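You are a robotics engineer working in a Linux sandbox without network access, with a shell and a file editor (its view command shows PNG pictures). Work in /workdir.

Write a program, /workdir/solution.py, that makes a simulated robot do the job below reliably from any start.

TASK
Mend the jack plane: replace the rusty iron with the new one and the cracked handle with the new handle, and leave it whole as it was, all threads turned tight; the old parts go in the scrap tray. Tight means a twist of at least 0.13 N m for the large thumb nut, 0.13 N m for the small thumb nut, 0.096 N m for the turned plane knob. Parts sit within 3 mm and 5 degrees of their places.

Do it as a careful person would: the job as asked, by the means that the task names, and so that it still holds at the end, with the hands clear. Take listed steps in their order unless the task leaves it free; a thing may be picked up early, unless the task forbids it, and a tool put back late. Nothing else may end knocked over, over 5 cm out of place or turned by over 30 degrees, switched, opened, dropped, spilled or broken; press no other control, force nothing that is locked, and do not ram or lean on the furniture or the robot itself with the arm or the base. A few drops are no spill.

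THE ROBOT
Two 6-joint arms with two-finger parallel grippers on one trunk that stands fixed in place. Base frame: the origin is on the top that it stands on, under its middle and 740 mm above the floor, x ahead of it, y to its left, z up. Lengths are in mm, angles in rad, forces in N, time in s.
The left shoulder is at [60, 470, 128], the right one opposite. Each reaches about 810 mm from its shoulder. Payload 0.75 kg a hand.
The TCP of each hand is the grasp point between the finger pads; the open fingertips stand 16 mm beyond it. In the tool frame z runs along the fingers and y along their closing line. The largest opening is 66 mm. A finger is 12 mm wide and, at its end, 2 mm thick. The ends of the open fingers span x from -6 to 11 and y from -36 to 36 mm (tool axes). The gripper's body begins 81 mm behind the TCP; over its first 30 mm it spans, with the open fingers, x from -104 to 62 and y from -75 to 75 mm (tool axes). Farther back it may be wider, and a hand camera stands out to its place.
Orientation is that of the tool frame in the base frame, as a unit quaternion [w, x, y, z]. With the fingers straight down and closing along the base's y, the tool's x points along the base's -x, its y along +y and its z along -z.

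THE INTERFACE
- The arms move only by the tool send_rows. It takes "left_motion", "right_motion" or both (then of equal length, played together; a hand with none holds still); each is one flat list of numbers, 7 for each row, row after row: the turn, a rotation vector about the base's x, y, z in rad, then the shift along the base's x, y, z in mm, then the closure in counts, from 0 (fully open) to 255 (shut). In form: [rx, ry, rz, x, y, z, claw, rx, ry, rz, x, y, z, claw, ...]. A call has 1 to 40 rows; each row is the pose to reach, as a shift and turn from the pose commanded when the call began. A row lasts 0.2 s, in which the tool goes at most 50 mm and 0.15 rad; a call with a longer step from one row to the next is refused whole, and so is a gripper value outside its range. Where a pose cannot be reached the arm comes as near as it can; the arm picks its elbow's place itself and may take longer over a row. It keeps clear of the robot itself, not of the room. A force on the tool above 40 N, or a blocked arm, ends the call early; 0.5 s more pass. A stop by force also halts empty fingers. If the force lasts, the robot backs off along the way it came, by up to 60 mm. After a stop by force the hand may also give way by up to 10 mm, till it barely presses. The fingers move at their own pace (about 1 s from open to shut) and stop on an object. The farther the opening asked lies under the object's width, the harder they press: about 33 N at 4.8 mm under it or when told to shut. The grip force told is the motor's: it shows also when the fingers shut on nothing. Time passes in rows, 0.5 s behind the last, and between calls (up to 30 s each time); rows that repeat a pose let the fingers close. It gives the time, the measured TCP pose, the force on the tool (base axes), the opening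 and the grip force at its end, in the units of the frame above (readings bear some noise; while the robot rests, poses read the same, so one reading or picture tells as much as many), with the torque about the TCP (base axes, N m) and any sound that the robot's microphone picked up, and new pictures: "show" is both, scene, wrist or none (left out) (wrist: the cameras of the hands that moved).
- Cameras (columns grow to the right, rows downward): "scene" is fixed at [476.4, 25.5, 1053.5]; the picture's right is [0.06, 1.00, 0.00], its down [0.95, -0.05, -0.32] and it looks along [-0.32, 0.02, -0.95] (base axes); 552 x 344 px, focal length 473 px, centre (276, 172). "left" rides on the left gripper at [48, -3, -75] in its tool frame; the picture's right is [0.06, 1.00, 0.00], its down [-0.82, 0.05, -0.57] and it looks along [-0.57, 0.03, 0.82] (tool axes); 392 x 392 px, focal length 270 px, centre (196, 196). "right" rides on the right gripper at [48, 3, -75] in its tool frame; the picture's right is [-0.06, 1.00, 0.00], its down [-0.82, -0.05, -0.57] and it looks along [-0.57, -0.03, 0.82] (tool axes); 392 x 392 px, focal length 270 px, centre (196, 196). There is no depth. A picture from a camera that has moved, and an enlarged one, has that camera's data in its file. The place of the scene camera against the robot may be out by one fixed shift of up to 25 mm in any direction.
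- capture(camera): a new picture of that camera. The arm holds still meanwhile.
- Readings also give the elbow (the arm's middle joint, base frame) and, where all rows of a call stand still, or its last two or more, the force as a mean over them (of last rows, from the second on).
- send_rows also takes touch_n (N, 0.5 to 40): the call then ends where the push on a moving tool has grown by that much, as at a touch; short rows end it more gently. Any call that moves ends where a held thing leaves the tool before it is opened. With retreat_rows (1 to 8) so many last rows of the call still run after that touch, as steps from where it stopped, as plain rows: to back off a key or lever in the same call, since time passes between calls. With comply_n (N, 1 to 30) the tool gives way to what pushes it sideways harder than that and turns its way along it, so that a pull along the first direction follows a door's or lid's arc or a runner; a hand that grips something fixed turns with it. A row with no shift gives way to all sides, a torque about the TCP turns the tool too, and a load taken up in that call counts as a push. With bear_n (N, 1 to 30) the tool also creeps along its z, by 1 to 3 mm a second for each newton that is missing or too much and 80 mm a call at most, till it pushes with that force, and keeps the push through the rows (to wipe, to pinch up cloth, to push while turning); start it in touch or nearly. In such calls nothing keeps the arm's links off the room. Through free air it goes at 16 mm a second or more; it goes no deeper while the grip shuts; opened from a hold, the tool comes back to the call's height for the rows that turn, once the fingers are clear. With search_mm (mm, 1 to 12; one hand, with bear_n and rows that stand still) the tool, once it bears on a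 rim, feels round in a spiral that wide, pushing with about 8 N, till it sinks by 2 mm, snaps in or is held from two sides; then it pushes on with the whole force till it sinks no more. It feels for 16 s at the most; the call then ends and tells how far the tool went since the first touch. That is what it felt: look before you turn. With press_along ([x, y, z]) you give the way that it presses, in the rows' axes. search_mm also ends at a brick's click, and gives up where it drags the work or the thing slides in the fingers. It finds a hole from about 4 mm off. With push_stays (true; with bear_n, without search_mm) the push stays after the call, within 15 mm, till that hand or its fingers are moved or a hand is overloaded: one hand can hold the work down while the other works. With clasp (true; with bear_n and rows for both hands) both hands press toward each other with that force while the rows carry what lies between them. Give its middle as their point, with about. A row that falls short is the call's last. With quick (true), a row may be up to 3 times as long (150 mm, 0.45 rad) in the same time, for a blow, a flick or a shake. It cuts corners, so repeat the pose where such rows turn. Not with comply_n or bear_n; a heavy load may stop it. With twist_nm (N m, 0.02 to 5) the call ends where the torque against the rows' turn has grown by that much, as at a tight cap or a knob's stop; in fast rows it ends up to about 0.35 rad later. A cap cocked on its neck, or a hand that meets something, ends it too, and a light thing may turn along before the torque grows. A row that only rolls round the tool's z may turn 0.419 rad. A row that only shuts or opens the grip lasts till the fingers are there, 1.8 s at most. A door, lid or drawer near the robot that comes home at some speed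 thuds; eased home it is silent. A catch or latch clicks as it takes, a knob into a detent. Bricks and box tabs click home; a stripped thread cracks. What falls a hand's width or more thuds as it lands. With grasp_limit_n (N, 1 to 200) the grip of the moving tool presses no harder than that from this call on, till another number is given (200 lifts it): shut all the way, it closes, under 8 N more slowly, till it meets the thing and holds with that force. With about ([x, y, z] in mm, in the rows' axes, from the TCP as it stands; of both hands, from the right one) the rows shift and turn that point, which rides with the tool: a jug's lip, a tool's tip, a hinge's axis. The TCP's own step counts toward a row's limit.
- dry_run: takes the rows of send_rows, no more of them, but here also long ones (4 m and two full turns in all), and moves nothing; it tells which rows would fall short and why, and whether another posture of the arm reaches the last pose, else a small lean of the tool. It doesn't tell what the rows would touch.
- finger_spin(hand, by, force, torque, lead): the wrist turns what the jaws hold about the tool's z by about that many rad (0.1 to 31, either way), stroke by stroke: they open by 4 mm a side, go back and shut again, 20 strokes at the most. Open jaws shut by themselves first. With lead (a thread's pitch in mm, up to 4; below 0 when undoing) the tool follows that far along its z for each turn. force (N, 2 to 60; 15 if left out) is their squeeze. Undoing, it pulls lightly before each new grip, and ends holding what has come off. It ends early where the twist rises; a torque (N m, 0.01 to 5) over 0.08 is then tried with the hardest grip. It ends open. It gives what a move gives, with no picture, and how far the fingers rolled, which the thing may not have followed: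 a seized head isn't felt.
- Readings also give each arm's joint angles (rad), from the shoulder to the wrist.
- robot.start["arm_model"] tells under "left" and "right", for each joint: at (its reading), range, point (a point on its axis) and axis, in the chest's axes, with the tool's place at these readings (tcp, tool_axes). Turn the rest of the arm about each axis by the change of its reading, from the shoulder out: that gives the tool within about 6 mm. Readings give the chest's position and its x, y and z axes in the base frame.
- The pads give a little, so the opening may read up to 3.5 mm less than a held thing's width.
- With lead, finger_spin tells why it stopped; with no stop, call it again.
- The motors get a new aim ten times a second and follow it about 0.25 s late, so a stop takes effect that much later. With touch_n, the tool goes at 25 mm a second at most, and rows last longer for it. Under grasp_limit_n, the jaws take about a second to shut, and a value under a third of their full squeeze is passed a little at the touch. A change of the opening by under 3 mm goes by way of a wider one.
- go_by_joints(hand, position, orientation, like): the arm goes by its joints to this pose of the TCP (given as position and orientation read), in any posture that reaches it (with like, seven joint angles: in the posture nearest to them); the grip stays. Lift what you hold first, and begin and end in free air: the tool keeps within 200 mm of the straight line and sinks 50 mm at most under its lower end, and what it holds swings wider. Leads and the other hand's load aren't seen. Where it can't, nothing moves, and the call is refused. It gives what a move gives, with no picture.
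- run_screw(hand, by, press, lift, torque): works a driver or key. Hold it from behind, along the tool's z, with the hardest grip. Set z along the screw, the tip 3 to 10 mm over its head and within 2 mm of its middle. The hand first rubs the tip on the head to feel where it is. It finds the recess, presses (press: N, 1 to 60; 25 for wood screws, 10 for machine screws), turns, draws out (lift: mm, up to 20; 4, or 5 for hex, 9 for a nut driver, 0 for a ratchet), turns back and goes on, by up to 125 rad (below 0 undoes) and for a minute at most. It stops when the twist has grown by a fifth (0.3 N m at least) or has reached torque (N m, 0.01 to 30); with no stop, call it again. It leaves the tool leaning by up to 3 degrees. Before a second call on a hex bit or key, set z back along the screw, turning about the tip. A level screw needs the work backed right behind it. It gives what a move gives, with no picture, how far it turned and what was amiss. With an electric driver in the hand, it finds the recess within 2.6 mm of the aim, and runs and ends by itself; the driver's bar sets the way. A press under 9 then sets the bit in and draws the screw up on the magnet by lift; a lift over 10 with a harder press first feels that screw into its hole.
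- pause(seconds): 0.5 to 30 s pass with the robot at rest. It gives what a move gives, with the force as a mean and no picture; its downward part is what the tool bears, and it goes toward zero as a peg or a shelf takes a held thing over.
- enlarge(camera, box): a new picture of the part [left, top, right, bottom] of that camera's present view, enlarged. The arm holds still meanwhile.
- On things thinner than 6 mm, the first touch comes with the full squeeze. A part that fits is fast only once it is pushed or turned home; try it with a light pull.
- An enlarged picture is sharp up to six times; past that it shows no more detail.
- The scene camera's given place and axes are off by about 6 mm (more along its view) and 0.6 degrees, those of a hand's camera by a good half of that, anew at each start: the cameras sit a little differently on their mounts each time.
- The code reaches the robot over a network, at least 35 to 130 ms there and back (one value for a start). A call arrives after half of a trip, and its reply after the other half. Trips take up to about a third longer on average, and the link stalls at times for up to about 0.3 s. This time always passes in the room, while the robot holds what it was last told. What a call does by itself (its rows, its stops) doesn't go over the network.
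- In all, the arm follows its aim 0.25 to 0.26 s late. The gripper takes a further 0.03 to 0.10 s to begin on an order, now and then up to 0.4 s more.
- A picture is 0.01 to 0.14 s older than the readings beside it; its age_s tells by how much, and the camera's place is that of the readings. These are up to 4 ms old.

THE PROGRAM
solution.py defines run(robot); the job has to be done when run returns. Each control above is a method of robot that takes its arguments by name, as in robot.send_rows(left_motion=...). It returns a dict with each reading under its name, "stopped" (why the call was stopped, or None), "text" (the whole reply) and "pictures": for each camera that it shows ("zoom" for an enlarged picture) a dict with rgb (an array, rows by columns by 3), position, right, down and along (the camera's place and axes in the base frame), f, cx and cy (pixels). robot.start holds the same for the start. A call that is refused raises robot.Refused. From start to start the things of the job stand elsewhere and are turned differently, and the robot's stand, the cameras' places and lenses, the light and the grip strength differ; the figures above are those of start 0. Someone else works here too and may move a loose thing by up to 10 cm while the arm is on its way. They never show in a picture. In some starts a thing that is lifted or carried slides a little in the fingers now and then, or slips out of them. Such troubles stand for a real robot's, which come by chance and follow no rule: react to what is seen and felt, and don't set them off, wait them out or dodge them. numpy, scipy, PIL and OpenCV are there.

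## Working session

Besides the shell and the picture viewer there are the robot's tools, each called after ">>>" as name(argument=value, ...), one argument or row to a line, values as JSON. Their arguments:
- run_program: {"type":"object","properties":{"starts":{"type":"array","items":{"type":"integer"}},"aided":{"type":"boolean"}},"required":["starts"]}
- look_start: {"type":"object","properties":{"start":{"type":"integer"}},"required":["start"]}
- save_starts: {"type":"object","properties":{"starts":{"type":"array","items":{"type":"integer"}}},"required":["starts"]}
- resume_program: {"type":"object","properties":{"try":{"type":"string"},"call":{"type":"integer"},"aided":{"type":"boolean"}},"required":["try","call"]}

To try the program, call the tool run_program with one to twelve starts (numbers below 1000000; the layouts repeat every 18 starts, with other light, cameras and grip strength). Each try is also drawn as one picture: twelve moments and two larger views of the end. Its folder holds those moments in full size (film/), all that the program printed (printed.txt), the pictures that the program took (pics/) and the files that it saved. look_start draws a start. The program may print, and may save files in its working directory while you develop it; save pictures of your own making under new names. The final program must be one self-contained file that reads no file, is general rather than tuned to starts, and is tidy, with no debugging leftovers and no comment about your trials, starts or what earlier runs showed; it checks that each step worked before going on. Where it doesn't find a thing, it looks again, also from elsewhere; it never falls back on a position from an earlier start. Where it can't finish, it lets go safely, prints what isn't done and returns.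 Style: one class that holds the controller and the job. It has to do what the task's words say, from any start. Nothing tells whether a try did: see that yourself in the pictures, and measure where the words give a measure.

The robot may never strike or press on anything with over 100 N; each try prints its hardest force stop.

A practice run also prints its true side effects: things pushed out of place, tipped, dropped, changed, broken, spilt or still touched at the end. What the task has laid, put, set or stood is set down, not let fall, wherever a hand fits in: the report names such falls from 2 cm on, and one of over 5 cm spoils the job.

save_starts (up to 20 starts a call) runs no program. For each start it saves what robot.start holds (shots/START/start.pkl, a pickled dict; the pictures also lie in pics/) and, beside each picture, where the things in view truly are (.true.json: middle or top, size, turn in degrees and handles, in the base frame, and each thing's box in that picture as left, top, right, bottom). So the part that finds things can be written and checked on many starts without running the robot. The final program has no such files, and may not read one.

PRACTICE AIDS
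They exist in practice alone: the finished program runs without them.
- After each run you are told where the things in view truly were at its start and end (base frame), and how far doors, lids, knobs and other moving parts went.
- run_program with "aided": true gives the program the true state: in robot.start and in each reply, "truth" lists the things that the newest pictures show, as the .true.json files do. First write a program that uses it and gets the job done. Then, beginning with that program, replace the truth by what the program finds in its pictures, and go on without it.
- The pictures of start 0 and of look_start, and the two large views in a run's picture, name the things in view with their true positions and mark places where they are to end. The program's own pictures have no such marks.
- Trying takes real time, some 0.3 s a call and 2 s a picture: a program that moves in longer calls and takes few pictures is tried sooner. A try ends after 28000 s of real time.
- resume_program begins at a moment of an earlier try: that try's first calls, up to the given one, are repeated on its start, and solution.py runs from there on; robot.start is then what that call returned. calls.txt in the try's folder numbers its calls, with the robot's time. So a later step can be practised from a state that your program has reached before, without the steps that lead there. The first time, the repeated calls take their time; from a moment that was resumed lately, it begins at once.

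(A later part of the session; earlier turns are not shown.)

```bash
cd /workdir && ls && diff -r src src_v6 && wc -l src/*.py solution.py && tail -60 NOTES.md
```

```text
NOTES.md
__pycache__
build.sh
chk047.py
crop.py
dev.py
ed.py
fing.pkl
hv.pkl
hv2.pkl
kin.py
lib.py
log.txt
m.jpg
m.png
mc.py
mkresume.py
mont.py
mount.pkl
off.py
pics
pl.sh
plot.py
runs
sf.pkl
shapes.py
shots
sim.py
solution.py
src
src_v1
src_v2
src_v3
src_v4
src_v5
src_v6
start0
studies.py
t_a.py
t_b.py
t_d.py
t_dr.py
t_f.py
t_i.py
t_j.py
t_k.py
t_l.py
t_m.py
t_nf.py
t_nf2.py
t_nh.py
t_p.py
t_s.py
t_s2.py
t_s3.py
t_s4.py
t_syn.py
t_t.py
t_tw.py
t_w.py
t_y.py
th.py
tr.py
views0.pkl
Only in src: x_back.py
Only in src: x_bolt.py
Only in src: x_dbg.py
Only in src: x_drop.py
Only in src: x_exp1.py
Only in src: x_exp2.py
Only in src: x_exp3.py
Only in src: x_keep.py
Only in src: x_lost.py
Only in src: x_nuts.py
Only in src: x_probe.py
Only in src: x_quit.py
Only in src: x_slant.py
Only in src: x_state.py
```

```bash
cd /workdir && wc -l src/*.py solution.py; cat build.sh
```

```text
    18 src/0_head.py
   287 src/a_geom.py
   299 src/b_parts.py
   185 src/c_find.py
   704 src/d_job.py
   632 src/e_work.py
    26 src/x_back.py
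    26 src/x_bolt.py
    95 src/x_dbg.py
    17 src/x_drop.py
    21 src/x_exp1.py
    21 src/x_exp2.py
    22 src/x_exp3.py
    19 src/x_keep.py
    15 src/x_lost.py
    23 src/x_nuts.py
    20 src/x_probe.py
    20 src/x_quit.py
    13 src/x_slant.py
     3 src/x_state.py
  2125 solution.py
  4591 total
#!/bin/bash
# build.sh [dev files...]: concatenates the sources; extra files are appended for development
cd /workdir; cat src/0_head.py src/a_geom.py src/b_parts.py $(ls src/c_find.py 2>/dev/null) src/d_job.py src/e_work.py "$@" > solution.py; python3 -m py_compile solution.py && wc -l solution.py
```

```bash
cd /workdir && cat src/e_work.py
```

```text
    # ----------------------------------------------------------------------- planning
    def height(self, name):
        """How far a part is over its seat."""
        return (inv(self.places["plane"]) @ self.place_of(name))[2, 3] - PARTS[name]["seat"][2, 3]

    def on_bolt(self, name):
        return norm((inv(self.places["plane"]) @ self.place_of(name) - PARTS[name]["seat"])[:2, 3]) < 7

    def threaded(self, name):
        return self.on_bolt(name) and self.height(name) < PARTS[name]["entry"]

    def in_tray(self, name):
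        points = moved(inv(self.places["tray"]) @ self.place_of(name), FOOTPRINTS[name])
        return name in self.places and (abs(points.mean(axis=0)[:2]) < (70, 95)).all() and points[:, 2].min() < 14

    def lies_ready(self, name):
        """Whether a part rests the right way up on the mat, with room round it."""
        place = self.place_of(name)
        lying = place @ inv(PARTS[name]["lying"])
        return (name in self.places and tilt(lying) < 5 and abs(lying[2, 3]) < 5
                and self.margin(place[None, :3, 3]) > 20 and self.rooms(name, [place], 1)[0] > 8)

    def strain(self, hand, tool, opening, points, lift):
        """What speaks against working with the tool at this pose and so far over it; infinite where it cannot."""
        joints, back, above = self.solve(hand, tool), tool @ pose((0, 0, -70)), pose((0, 0, lift)) @ tool
        if joints is None:
            return np.inf
        room = min(self.clearance(way, opening, points) for way in (tool, (tool + back) / 2, back, above))
        onward = (self.solve(hand, way, joints) for way in (back, above))
        if room < -1.5 or any(angles is None or abs(angles - joints).max() > 2 for angles in onward):
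            return np.inf
        reach = norm(tool[:2, 3] - 200 * tool[:2, 2] - SHOULDERS[hand])
        return (2 / max(room, 0.25) - 4 * min(room, 0) + max(reach - 400, 220 - reach, 0) / 150
                + 2 * max(1.5 - leeway(self.arms[hand], joints), 0) + max(abs(joints[5]) - 2.6, 0)
                + max(self.trespass(tool), self.trespass(back)) / 12 + 0.3 * (hand != self.busy))

    def gape(self, tool, width, points):
        """How much wider than a thing the fingers open to get round it: less than usual where there is no room."""
        return max((GAPE, 9, 5), key=lambda gape: min(self.clearance(tool, width + gape, points), 0))

    def takes(self, name, place, grips, lift=60):
        """The easiest ways to take a part from a place with these grips, one of each kind: cost, hand and grip."""
        points, takes = self.obstacles([name]), {}
        for grip, cost in grips:
            tool, width = place @ grip, span(name, grip)
            if tool[2, 2] < -0.2 and self.clearance(tool, width, points) > -1:
                gape = self.gape(tool, width, points)
                for hand in HANDS:
                    takes.setdefault((hand, *squared(name, grip).round(1).flat), []).append(
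                        (cost + (GAPE - gape) / 3 + 1.5 * self.failures[name, hand, grip.tobytes()]
                         + self.strain(hand, tool, width + gape, points, lift), hand, grip))
        takes = sorted((min(kind, key=first) for kind in takes.values()), key=first)
        return [take for take in takes[:20] if take[0] < np.inf]

    def plan(self, name, targets, worst=np.inf, onward=None, place=None):
        """The hand, grip and target that serve best to move a part, or None; early targets are preferred.

        Grips have to be better than worst. onward tells whether the work can go on from a target. With place, the
        part is imagined to rest there."""
        if not targets:
            return None
        grips = [(grip, cost) for grip, cost in self.grips[name]
                 if cost < worst and (targets[0][0] @ squared(name, grip))[2, 2] < -0.4]
        if place is not None:
            takes = self.takes(name, place, grips)
        else:
            takes = [(0, hand, inv(grip)) for hand, (held, grip) in self.held.items() if held == name] or self.takes(
                name, self.place_of(name), grips, PARTS[name]["entry"] + 25 if self.on_bolt(name) else 60)
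        points, best = self.obstacles([name]), (np.inf, None)
        for rank, (target, lift) in enumerate(targets):
            choice = best
            for cost, hand, grip in takes:
                hold = squared(name, grip)
                if cost + 0.03 * rank + 0.2 < choice[0] and (target @ hold)[2, 2] < -0.4:
                    tool = target @ hold if lift > 70 else landing(name, target, hold)
                    cost += 0.03 * rank + self.strain(hand, tool, span(name, grip) + GAPE, points, lift)
                    choice = min(choice, (cost, (hand, grip, target)), key=first)
            if choice is not best and (onward is None or onward(target)):
                best = choice
        return best[1]

    def rooms(self, name, targets, floor):
        """The room, seen from above, that a part would have at each of the targets."""
        points = self.obstacles([name])
        taken = cKDTree(points[points[:, 2] > floor][:, :2])
        return taken.query([moved(target, FOOTPRINTS[name])[:, :2] for target in targets])[0].min(axis=1)

    def spots(self, name, near, rest):
        """Places on the bare bench with room round them for a part that rests in that way, the nearest first.

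        More room is wanted while a thing is lost, since it may stand anywhere near its last place."""
        cells = GRID[::4, ::5][(norm(GRID[::4, ::5] - near, axis=2) < 280) & (self.margins[::4, ::5] > 45)]
        targets = [pose((*cell, 0), yaw) @ rest for cell in cells for yaw in range(0, 360, 45)]
        targets = [target for target in targets if self.margin(moved(target, FOOTPRINTS[name])).min() > 30]
        if not targets:
            return []
        rooms = self.rooms(name, targets, 1)
        middles = np.array(targets)[:, :2, 3]
        order = np.argsort(norm(middles - near, axis=1) + 4 * np.maximum((130 if self.lost else 45) - rooms, 0)
                           + 2 * np.maximum(170 - norm(middles, axis=1), 0) + 3 * np.maximum(20 - middles[:, 0], 0)
                           + np.maximum(90 - self.margin(middles), 0) + 2 * np.maximum(abs(middles[:, 1]) - 380, 0))
        order = order[rooms[order] > 14]
        return [(targets[k], 60) for k in np.r_[order[:24], order[24:600:7]]]

    def rest_spots(self, name):
        """Places on the rest from which the new iron can be taken to its seat, the easiest first."""
        if name != "new iron" or "rest" not in self.places:
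            return []
        points, seat = self.obstacles([name]), self.places["plane"] @ IRON_SEAT

        def cost(target):
            return min(self.strain(hand, target @ grip, span(name, grip) + GAPE, points, 60)
                       + self.strain(hand, seat @ grip, span(name, grip) + GAPE, points, 75)
                       for hand in HANDS for grip, cost in PARTS[name]["grips"] if cost < 2)

        targets = [self.places["rest"] @ ON_REST @ pose((0, y, 0), yaw) @ pose((x, 0, 0))
                   for x, y, yaw in product((6, 15), (8, 35), (0, 180, 172, -172))]
        costs = np.where(self.rooms(name, targets, 13) > 8, list(map(cost, targets)), np.inf)
        return [(targets[k], 60) for k in np.argsort(costs) if costs[k] < min(costs.min() + 3, 99)]

    def tray_spots(self, name, rest):
        """Places on the tray's floor for a part that rests in that way; an iron goes to one side, to leave room."""
        tray = self.places["tray"]
        layout = np.array(list(product((-40, -15, 0, 15, 40), (-60, -45, 0, 45, 60), (0, 90, 180, 270))))
        targets = [tray @ pose((x, y, 4), yaw) @ rest for x, y, yaw in layout]
        rooms = self.rooms(name, targets, tray[2, 3] + 5.5)
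        order = np.argsort(-np.minimum(rooms, 22) - 9 * ("iron" in name) * (layout[:, 1] != 0), kind="stable")
        return [(targets[k], 60) for k in order[rooms[order] > 12]]

    def swing(self, hand, name):
        """The widest range of the last joint in which the hand can work a nut or the knob."""
        place, points = self.places["plane"] @ PARTS[name]["seat"], self.obstacles([name])
        tool, best, low = place @ PARTS[name]["grips"][0][0], (0.0, 0.0), None
        joints = self.solve(hand, tool)
        joints = self.solve(hand, tool @ pose(yaw=180)) if joints is None else joints
        if joints is None or self.solve(hand, pose((0, 0, 45)) @ self.tool(hand, joints), joints) is None:
            return best
        for angle in np.linspace(-2.9, 2.9, 30):
            tool = self.tool(hand, np.r_[joints[:5], angle])
            clear = self.clearance(tool, PARTS[name]["width"] + GAPE, points[points[:, 2] > place[2, 3]]) > 2
            low = (angle if low is None else low) if clear and self.trespass(tool) < 15 else None
            if low is not None and angle - low > best[1] - best[0]:
                best = low, angle
        return best

    # ----------------------------------------------------------------------- handling
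    def approach(self, hand, name, grip):
        """Brings the open fingers round a part, looking all the way; grip is the tool's pose on the part."""
        thing, width = "plane" if name in self.fitted else name, span(name, grip)
        opening = width + self.gape(self.place_of(name) @ grip, width, self.obstacles([name]))
        self.set_opening(hand, opening, grasp_limit_n=200)
        if thing in self.turns:
            sides = [self.place_of(name) @ grip @ pose((0, 0, -50), yaw) for yaw in (150, -150, 100, -100)]
            points = self.obstacles()
            for tool in [tool for tool in sides if self.strain(hand, tool, opening, points, 0) < 2][:1]:
                self.travel(hand, tool)
                self.look(hand, thing)
        self.travel(hand, self.place_of(name) @ grip @ pose((0, 0, -70)))
        self.look(hand, thing)
        self.glide(hand, self.place_of(name) @ grip @ pose((0, 0, -35)))
        self.settle(hand, self.place_of(name) @ grip @ pose((0, 0, -35)), 2)
        self.look(hand, thing)
        self.glide(hand, self.place_of(name) @ grip, 10)
        self.look(hand, thing)
        self.settle(hand, self.place_of(name) @ grip)

    def close(self, hand, name, width, force=200):
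        self.set_opening(hand, 0, grasp_limit_n=force)
        if abs(self.opening(hand) - width + 1.5) > 3:
            raise RuntimeError(f"the fingers missed the {name}")
        self.widths[hand] = self.opening(hand)

    def take(self, hand, name, place):
        """Notes that the hand holds the part, which is at that place."""
        self.held[hand] = name, inv(squared(name, inv(place) @ self.tool(hand)))
        self.fitted.discard(name)
        self.places.pop(name, None)

    def lose(self, hand):
        """Notes that the load has to be looked for under the hand."""
        name = self.held[hand][0]
        place = self.place_of(name) if self.on_bolt(name) else levelled(name, self.place_of(name))
        del self.held[hand]
        self.assume(name, place, 8, 15)
        self.lost.add(name)

    def rise(self, hand, height):
        self.glide(hand, pose((0, 0, height)) @ self.tool(hand), 10)

    def pull(self, hand, goal, **options):
        """Takes the load up to the goal; tells, by the lag and the force, whether it came freely."""
        self.glide(hand, goal, 7, **options)
        return 1.5 * (goal - self.tool(hand))[2, 3] - self.now[hand + "_contact_force"][2] < 14

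    def lift(self, hand):
        """Lifts the load along its bolt or away from what is near, by stages so that one that sticks is felt."""
        load, tool, points = self.held[hand], self.tool(hand), self.obstacles()

        def room(way):
            tools = [pose(share * way) @ tool for share in (0.4, 1)]
            if self.solve(hand, tools[1]) is None:
                return -np.inf
            return sum(min(self.clearance(tool, self.opening(hand), points, load), 10) for tool in tools)

        if self.on_bolt(load[0]):
            way = np.array([0, 0, max(PARTS[load[0]]["entry"] + 15 - self.height(load[0]), 16)])
        else:
            ways = [moved(pose(yaw=yaw), (aside, 0, 40)) for aside in (0, 15) for yaw in range(0, 360, 45)]
            way = max(ways, key=lambda way: room(way) - norm(way[:2]) / 5)
        for share in np.linspace(16 / way[2], 1, 1 + int(way[2] / 14)):
            if self.line(hand, self.joints(hand), pose(share * way) @ tool, 5) is None:
                return
            if not self.pull(hand, pose(share * way) @ tool):
                self.glide(hand, tool, 6)
                self.lose(hand)
                raise RuntimeError(f"the {load[0]} sticks")

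    def centre(self, hand, name, force=200):
        """Shuts the fingers on a loose nut, which slides into the middle between them."""
        self.close(hand, name, PARTS[name]["width"], force)
        tool = self.tool(hand)
        self.places[name] = pose(-tool[:3, 1] * (inv(tool) @ self.places[name])[1, 3]) @ self.places[name]

    def grip_nut(self, hand, name, grip):
        """Grips a loose nut crosswise first, where there is room, so that it ends on the wrist's axis."""
        opening, points, tool = span(name, grip) + GAPE, self.obstacles([name]), self.place_of(name) @ grip
        angle = self.reach(hand, tool)[5]
        turns = [turn for turn in (90, -90, 60, -60) if abs(angle - np.radians(turn)) < 2.9 and all(
            self.strain(hand, tool @ pose(yaw=yaw), opening, points, 0) < 3 for yaw in (turn / 2, turn))]
        self.approach(hand, name, grip @ pose(yaw=turns[0] if turns else 0))
        if turns:
            self.centre(hand, name, 16)
            self.set_opening(hand, opening)
            self.roll(hand, angle)
        self.centre(hand, name)

    def pick(self, hand, name, grip):
        if hand in self.held:
            return
        self.failures[name, hand, grip.tobytes()] += 1
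        if name in self.turns and tilt(grip) > 170 and tilt(self.place_of(name)) < 30:
            self.grip_nut(hand, name, grip)
        else:
            self.approach(hand, name, grip)
            self.close(hand, name, span(name, grip))
        self.take(hand, name, self.place_of(name))
        self.lift(hand)
        self.inspect(self.photo(hand))
        self.failures[name, hand, grip.tobytes()] -= 1

    def draw_back(self, hand, distance):
        """Takes the open fingers back along themselves, or else straight up."""
        tool = self.tool(hand)
        for goal in (tool @ pose((0, 0, -distance)), tool @ pose((0, 0, -25)), pose((0, 0, 30)) @ tool):
            if path := self.line(hand, self.joints(hand), goal, 9.6):
                return self.play(hand, path, 12)

    def let_go(self, hand):
        del self.held[hand]
        self.set_opening(hand, self.widths[hand] + GAPE)
        self.draw_back(hand, 45)

    def put(self, hand, target, support=None):
        """Sets the load down on the bench, or on a support whose place is checked first."""
< truncated lines 266-341 >
...ole so far over the end of its bolt, a little aside on later attempts.

        The shoulder alone makes the last of the way, since each further joint would scatter it sideways."""
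        entry = PARTS[name]["entry"]
        inward = unit(moved(inv(self.places["plane"]), (*SHOULDERS[hand], 0))[:2] - PARTS[name]["seat"][:2, 3])
        aside = 0.4 * inward + moved(pose(yaw=137 * attempt), (0.75 * np.sqrt(max(attempt - 1, 0)), 0, 0))[:2]
        self.glide(hand, self.over_seat(hand, name, entry + 5), 8)
        self.look(hand, "plane")
        joints = self.reach(hand, self.over_seat(hand, name, entry - 1, aside), self.joints(hand))
        self.settle(hand, self.tool(hand, self.dipped(hand, joints, -4.5)), 0.45, self.held[hand][1][:3, 3], 10)
        self.play(hand, [self.dipped(hand, self.joints(hand), self.height(name) - entry + depth)], 2.5, **options)

    def lower(self, hand, name, height, pace, yaw=0.0):
        """Lowers the load along its bolt; gives how far it stays over that height."""
        self.glide(hand, self.over_seat(hand, name, height, yaw=yaw), pace)
        self.look(hand, "plane")
        return self.height(name) - height

    def jiggle(self, hand, name, height, pace, allowance):
        """Lowers the load to that height, and turns it to and fro about its bolt if it catches on the way."""
        for yaw in (0, 2, 0, -2, 0, 4, 0, -4, 0):
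            if self.lower(hand, name, height, pace, yaw) < allowance and yaw == 0:
                return
        raise RuntimeError(f"the {name} does not go down to its seat")

    def verify(self, hand, name):
        """Checks that a part sits on its seat, from several sides if one look leaves doubt."""
        place = self.gauge(name, self.look(hand, "plane"))
        if place is None or not self.seated(name, place, 1.6 if name in self.turns else 1):
            self.assume(name, self.place_of(name) if place is None else place, 3, 3)
            if not self.study(hand, name):
                self.lost.add(name)
            if name not in self.fitted or self.slack(name) > 2.5:
                raise RuntimeError(f"the {name} does not sit right")

    # ----------------------------------------------------------------------- threads
    def wrist_for(self, name):
        """The hand that works a thread best, and the range of its last joint there."""
        place = self.places["plane"] @ PARTS[name]["seat"]
        swings = {hand: self.swing(hand, name) for hand in self.held or HANDS}
        hand = max(swings, key=lambda hand: min(np.ptp(swings[hand]), 4) - norm(place[:2, 3] - SHOULDERS[hand]) / 60
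                   - 99 * (np.ptp(swings[hand]) < 0.75))
        if np.ptp(swings[hand]) < 0.75:
            raise RuntimeError(f"there is no room to turn the {name}")
        return hand, *swings[hand]

    def round_grip(self, hand, name, angle, height=0.0):
        """The tool's pose on a seated nut or knob, so high over the usual grip, with the last joint at that angle."""
        seat, grip = self.places["plane"] @ PARTS[name]["seat"], pose((0, 0, height)) @ PARTS[name]["grips"][0][0]
        for yaw in (0, 180):
            joints = self.solve(hand, seat @ grip @ pose(yaw=yaw))
            if joints is not None:
                return grip @ pose(yaw=yaw + np.degrees(joints[5] - angle))
        raise RuntimeError(f"the {hand} arm cannot reach the {name}")

    def regrip(self, hand, name, angle, force=200):
        """Opens, turns the wrist back to that angle, centres the fingers anew and shuts them."""
        self.set_opening(hand, PARTS[name]["width"] + GAPE)
        if self.adrift[hand]:
            self.anchor(hand)
        self.roll(hand, angle)
        self.look(hand, "plane")
        grip = self.round_grip(hand, name, self.joints(hand)[5], self.slack(name))
        self.settle(hand, self.place_of(name) @ grip, 0.7)
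        self.close(hand, name, PARTS[name]["width"], force)

    def tug(self, hand):
        """Pulls a nut lightly upward; tells whether it came free, and else goes back."""
        tool, aim = self.tool(hand), self.aims[hand]
        if all(self.pull(hand, pose((0, 0, height)) @ tool, relax=False) for height in (7, 15)):
            return True
        self.send(hand, [(self.aims[hand] + aim) / 2, aim, aim])
        return False

    def unscrew(self, name):
        """Runs a nut off its bolt and lifts it; one that is at the thread's end already is tried with a pull first."""
        hand, low, high = self.wrist_for(name)
        self.approach(hand, name, self.round_grip(hand, name, low, self.slack(name)))
        self.close(hand, name, PARTS[name]["width"])
        self.turns[name] = self.slack(name) / PITCH
        for stroke in range(int(2 * TURNS * 2 * np.pi / (high - low))):
            if stroke or self.turns[name] < TURNS - 0.5:
                self.roll(hand, high)
                self.turns[name] += (high - low) / (2 * np.pi)
            grip = inv(self.tool(hand)) @ pose((0, 0, self.slack(name))) @ self.place_of(name)
            if self.turns[name] > TURNS - 0.5 and self.tug(hand):
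                self.take(hand, name, self.tool(hand) @ grip)
                self.rise(hand, 12)
                self.look(hand, "plane")
                return
            self.regrip(hand, name, low)
        raise RuntimeError(f"the {name} does not come off")

    def start_nut(self, name):
        """Sets a nut on its bolt and turns it till the thread has it; gives the hand and the range of its wrist."""
        entry, seat = PARTS[name]["entry"], PARTS[name]["seat"]
        self.fetch(name, [self.places["plane"] @ seat @ pose(yaw=yaw) for yaw in range(0, 360, 45)])
        hand, low, high = self.wrist_for(name)
        self.travel(hand, self.places["plane"] @ seat @ self.round_grip(hand, name, low, entry + 25))
        for angle in ((low + high) / 2, high):
            self.look(hand, "plane")
            self.roll(hand, angle)
        self.look(hand, "plane")
        for attempt in range(9):
            self.thread(hand, name, entry - TURNS * PITCH + 4, attempt, relax=False)
            self.roll(hand, low, 0.3)
            self.ease(hand)
            if not self.tug(hand):
                del self.held[hand]
                self.fitted.add(name)
                self.turns[name] = TURNS - (high - low) / (2 * np.pi)
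                return hand, low, high
            self.roll(hand, high)
        raise RuntimeError(f"the thread does not take the {name}")

    def wring(self, hand, needed):
        """Turns the wrist on in steps that shrink as the twist grows; gives the greatest twist that lasted."""
        twists = [0.0] * 4
        while len(twists) < 22 and np.mean(twists[-4:]) < 2 * needed:
            step = np.clip(1000 * (3.3 * needed - twists[-1]) / STIFFNESS[5], 0, 0.025)
            self.send(hand, [self.aims[hand] - step * np.eye(6)[5]] * 2)
            twists.append(self.now[hand + "_torque"][2])
        return np.convolve(twists, np.ones(4) / 4).max()

    def tighten(self, hand, name, angle):
        """Turns a nut or the knob in short strokes with the full grip; tells whether it has got tight.

        It has once it bears twice the twist that it needs, or, where the fingers slip before that, a third
        more than it needs in several strokes."""
        needed, firm = PARTS[name]["torque"], 0
        for stroke in range(8):
            self.regrip(hand, name, angle)
            twist = self.wring(hand, needed)
            self.turns[name] -= (angle - self.joints(hand)[5]) / (2 * np.pi)
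            firm += twist > 1.35 * needed
            if twist >= 2 * needed or firm == 4:
                self.set_opening(hand, PARTS[name]["width"] + GAPE)
                self.rise(hand, 35)
                return True
            if stroke > 0 and twist < 0.6 * needed:
                break
        return False

    # ----------------------------------------------------------------------- the steps
    def stand_up(self, name):
        if tilt(self.place_of(name)) > 10 or self.held:
            self.pictures = []
            self.lay_out(name, self.place_of(name)[:2, 3])

    def set_aside(self, name):
        if name in self.fitted and name in self.turns:
            self.unscrew(name)
        if not self.lies_ready(name):
            self.lay_out(name, self.place_of(name)[:2, 3])

    def scrap(self, name):
        """Takes an old part to the tray, if need be by way of a spot that the other hand reaches."""
        if self.in_tray(name):
            return
        spots = self.tray_spots(name, posture(name, self.place_of(name))[0])
        if not self.move(name, spots, 3 if self.on_bolt(name) else np.inf, support="tray"):
            spots = self.tray_spots(name, PARTS[name]["lying"])
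            self.lay_out(name, (self.places["tray"] + self.place_of(name))[:2, 3] / 2,
                         lambda place: self.plan(name, spots, place=place))
            self.move(name, spots, support="tray")
        if not self.in_tray(name):
            raise RuntimeError(f"the {name} is not in the tray")

    def fit(self, name):
        """Puts an iron, the cap or a handle over its bolt and down on its seat."""
        if name in self.fitted:
            return
        entry, hand = PARTS[name]["entry"], self.fetch(name, [self.places["plane"] @ PARTS[name]["seat"]])
        self.travel(hand, self.over_seat(hand, name, entry + 20))
        self.peek(hand, "plane")
        for attempt in range(9):
            self.thread(hand, name, 5, attempt)
            if self.lower(hand, name, entry - 9, 3) < 3.7:
                break
        else:
            raise RuntimeError(f"the {name} does not go over its bolt")
        for height in (*np.arange(entry - 17, 20, -25), 14, 6):
            self.jiggle(hand, name, height, 6, 3)
            self.settle(hand, self.over_seat(hand, name, height), 0.5, self.held[hand][1][:3, 3], 3)
        self.jiggle(hand, name, -2, 3, 4)
        self.fitted.add(name)
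        self.let_go(hand)
        self.verify(hand, name)

    def screw_on(self, name):
        """Runs a nut or the knob home and turns it tight."""
        if name in self.fitted and name != "knob" and abs(self.turns[name]) > 2.5:
            self.unscrew(name)
        if name in self.fitted:
            hand, low, high = self.wrist_for(name)
            self.approach(hand, name, self.round_grip(hand, name, high, self.slack(name)))
        else:
            hand, low, high = self.start_nut(name)
        home = self.turns[name] == 0
        while not (home and self.tighten(hand, name, min(high, (low + high) / 2 + 0.25))):
            if self.turns[name] < -4:
                raise RuntimeError(f"the {name} does not run home")
            self.regrip(hand, name, high, 16)
            home = not self.roll(hand, low, 0.3 if self.turns[name] > 1.5 else 0.15, twist_nm=0.09)
            self.turns[name] -= (high - self.joints(hand)[5]) / (2 * np.pi)
        if self.turns[name] > 2.5:
            raise RuntimeError(f"the {name} jams on its bolt")
        self.turns[name] = 0.0
        if name != "knob":
            self.verify(hand, name)

    # ----------------------------------------------------------------------- the whole
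    def back_off(self):
        """Gets the working hand clear after a mishap."""
        hand = self.busy
        if hand in self.held and not self.holds(hand):
            self.lose(hand)
        if hand not in self.held and self.claws[hand] == 255:
            self.set_opening(hand, self.opening(hand) + GAPE)
        if self.adrift[hand]:
            self.anchor(hand)
        if hand in self.held:
            self.lift(hand)
        elif self.clearance(self.tool(hand), self.opening(hand), self.obstacles()) < 25:
            self.draw_back(hand, 55)

    def recover(self, name, tries):
        """Finds again what has been lost; if nothing has, starts afresh with the part that was being worked on.

        A load hides much from the camera, so at every other try it is set down before the search."""
        if self.busy:
            self.back_off()
        if name and self.held and (tries % 2 == 0 or not self.lost):
            self.lay_out(name, self.place_of(name)[:2, 3])
        if name and not self.lost:
            if tries > 1 and name in self.fitted - {"knob"}:
                self.assume(name, self.place_of(name), 3, 3)
            self.lost = {"plane", name} - self.fitted
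        if name and tries > 1:
            self.lost.add("plane")
        if "new iron" in self.lost and "rest" in self.places:
            self.lost.add("rest")
        for thing in sorted(self.lost, key=("plane", "tray", *PARTS, "rest").index):
            self.search(thing)

    def attempt(self, step, name):
        """Does a step, and after a mishap recovers and tries again; tells whether it got done."""
        for tries in range(7):
            try:
                if tries:
                    self.recover(name, tries)
                step(name) if name else step()
                return True
            except (RuntimeError, ValueError, LookupError, self.robot.Refused) as mishap:
                print(f"Mishap: {mishap}.")
        return False

    def unload(self):
        """Sets down at a free spot what a hand still holds, unless its bolt runs through it."""
        for hand, (name, _) in list(self.held.items()):
            for rest in resting(name):
                if self.threaded(name) or self.move(name, self.spots(name, self.tool(hand)[:2, 3], rest)):
                    break

    def withdraw(self):
        """Lowers a load that has found no spot till it rests, lets go of it, and takes the hands away from the work."""
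        for hand in list(self.held):
            while self.now[hand + "_contact_force"][2] < 6 and self.tool(hand)[2, 3] > FINGERTIP:
                self.rise(hand, -8)
            self.let_go(hand)
        if self.busy:
            self.back_off()
            self.park(self.busy)

    def mend(self):
        """Does the job. The large nut is tightened once more at the end, since what it clamps may have settled."""
        steps = [(self.survey, None), (self.stand_up, "new handle"), (self.locate, "new iron"),
                 (self.set_aside, "large nut"), (self.set_aside, "cap"), (self.scrap, "rusty iron"),
                 (self.fit, "new iron"), (self.fit, "cap"), (self.screw_on, "large nut"),
                 (self.set_aside, "small nut"), (self.scrap, "cracked handle"), (self.fit, "new handle"),
                 (self.screw_on, "small nut"), (self.screw_on, "knob"), (self.screw_on, "large nut")]
        while steps and self.attempt(*steps[0]):
            del steps[0]
        for step in (self.unload, self.withdraw):
            self.lost.clear()
            self.attempt(step, None)
        undone = ", ".join(f"{step.__name__.replace('_', ' ')} {name or 'the bench'}" for step, name in steps)
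        print(f"Not done: {undone}." if undone else "The plane is mended.")


def run(robot):
    PlaneMender(robot).mend()
```

```bash
cd /workdir && sed -n 262,345p src/e_work.py
```

```text
        self.draw_back(hand, 45)

    def put(self, hand, target, support=None):
        """Sets the load down on the bench, or on a support whose place is checked first."""
        name = self.held[hand][0]
        self.travel(hand, pose((0, 0, 45)) @ landing(name, target, inv(self.held[hand][1])))
        if support:
            on_support = inv(self.places[support]) @ target
            self.look(hand, support)
            target = self.places[support] @ on_support
        else:
            self.inspect(self.photo(hand))
        tool = landing(name, target, inv(self.held[hand][1]))
        self.glide(hand, pose((0, 0, 10)) @ tool, 10)
        self.settle(hand, pose((0, 0, 10)) @ tool, 1.5)
        for height in (6, 2.5, -0.5, -3.5):
            self.glide(hand, pose((0, 0, height)) @ tool, 4, relax=False)
            if self.now[hand + "_contact_force"][2] > 5:
                break
        self.ease(hand)
        shift = (self.place_of(name) - target)[:2, 3]
        self.assume(name, pose((*shift, 0)) @ target, (0.2, 0.2, 3), (2, 2, 0.3))
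        self.let_go(hand)
        self.look(hand, name)

    def move(self, name, targets, worst=np.inf, onward=None, support=None):
        """Takes a part to one of the targets; tells whether there was a way to."""
        choice = self.plan(name, targets, worst, onward)
        if choice is not None:
            hand, grip, target = choice
            self.pick(hand, name, grip)
            self.put(hand, target, support)
        return choice is not None

    def turn_over(self, name, near):
        """Sets a part down so that the next move can bring it nearer to the right way up; tells if there was a way."""
        rests = resting(name)

        def onward(place, better):
            spots = [pose((*place[:2, 3], 0), yaw) for yaw in range(0, 360, 45)]
            return any(self.plan(name, [(spot @ rest, 60) for spot in spots], place=place) for rest in better)

        return any(self.move(name, self.spots(name, near, rests[k]), onward=partial(onward, better=rests[:k]))
                   for k in range(1, len(rests)))

    def lay_out(self, name, near, onward=None):
        """Sets a part the right way up on its rest or near a point, if possible where the work can go on from."""
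        if self.move(name, self.rest_spots(name)):
            return
        for _ in range(4):
            spots = self.spots(name, near, PARTS[name]["lying"])
            checks = (onward, None) if onward else (None,)
            if any(self.move(name, spots, worst, check) for check in checks for worst in (3, np.inf)):
                return
            if not self.turn_over(name, near):
                break
        raise RuntimeError(f"there is no way to set the {name} down")

    def fetch(self, name, seats):
        """Takes a part in a grip that serves for one of these poses on its seat; gives the hand."""
        targets = [(seat, max(PARTS[name]["entry"] + 35, 71)) for seat in seats]
        choice = self.plan(name, targets, 2)
        if choice is None:
            self.lay_out(name, (self.place_of(name) + seats[0])[:2, 3] / 2,
                         lambda place: self.plan(name, targets, 3, place=place))
            choice = self.plan(name, targets, 3)
        if choice is None:
            raise RuntimeError(f"there is no way to bring the {name} to its seat")
        self.pick(choice[0], name, choice[1])
        return choice[0]

    def over_seat(self, hand, name, height, aside=(0, 0), yaw=0.0):
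        """The tool's pose that holds the load so high over its seat; a nut keeps the turn that it has."""
        seat, grip = self.places["plane"] @ pose((*aside, height)) @ PARTS[name]["seat"], self.held[hand][1]
        if name not in self.turns:
            return seat @ pose(yaw=yaw) @ inv(grip)
        return seat @ gripping((0, 0, -FINGERTIP), heading(inv(seat) @ self.tool(hand)) + 180) @ pose(-grip[:3, 3])

    def thread(self, hand, name, depth, attempt, **options):
        """Feeds the load's hole so far over the end of its bolt, a little aside on later attempts.

        The shoulder alone makes the last of the way, since each further joint would scatter it sideways."""
        entry = PARTS[name]["entry"]
        inward = unit(moved(inv(self.places["plane"]), (*SHOULDERS[hand], 0))[:2] - PARTS[name]["seat"][:2, 3])
```

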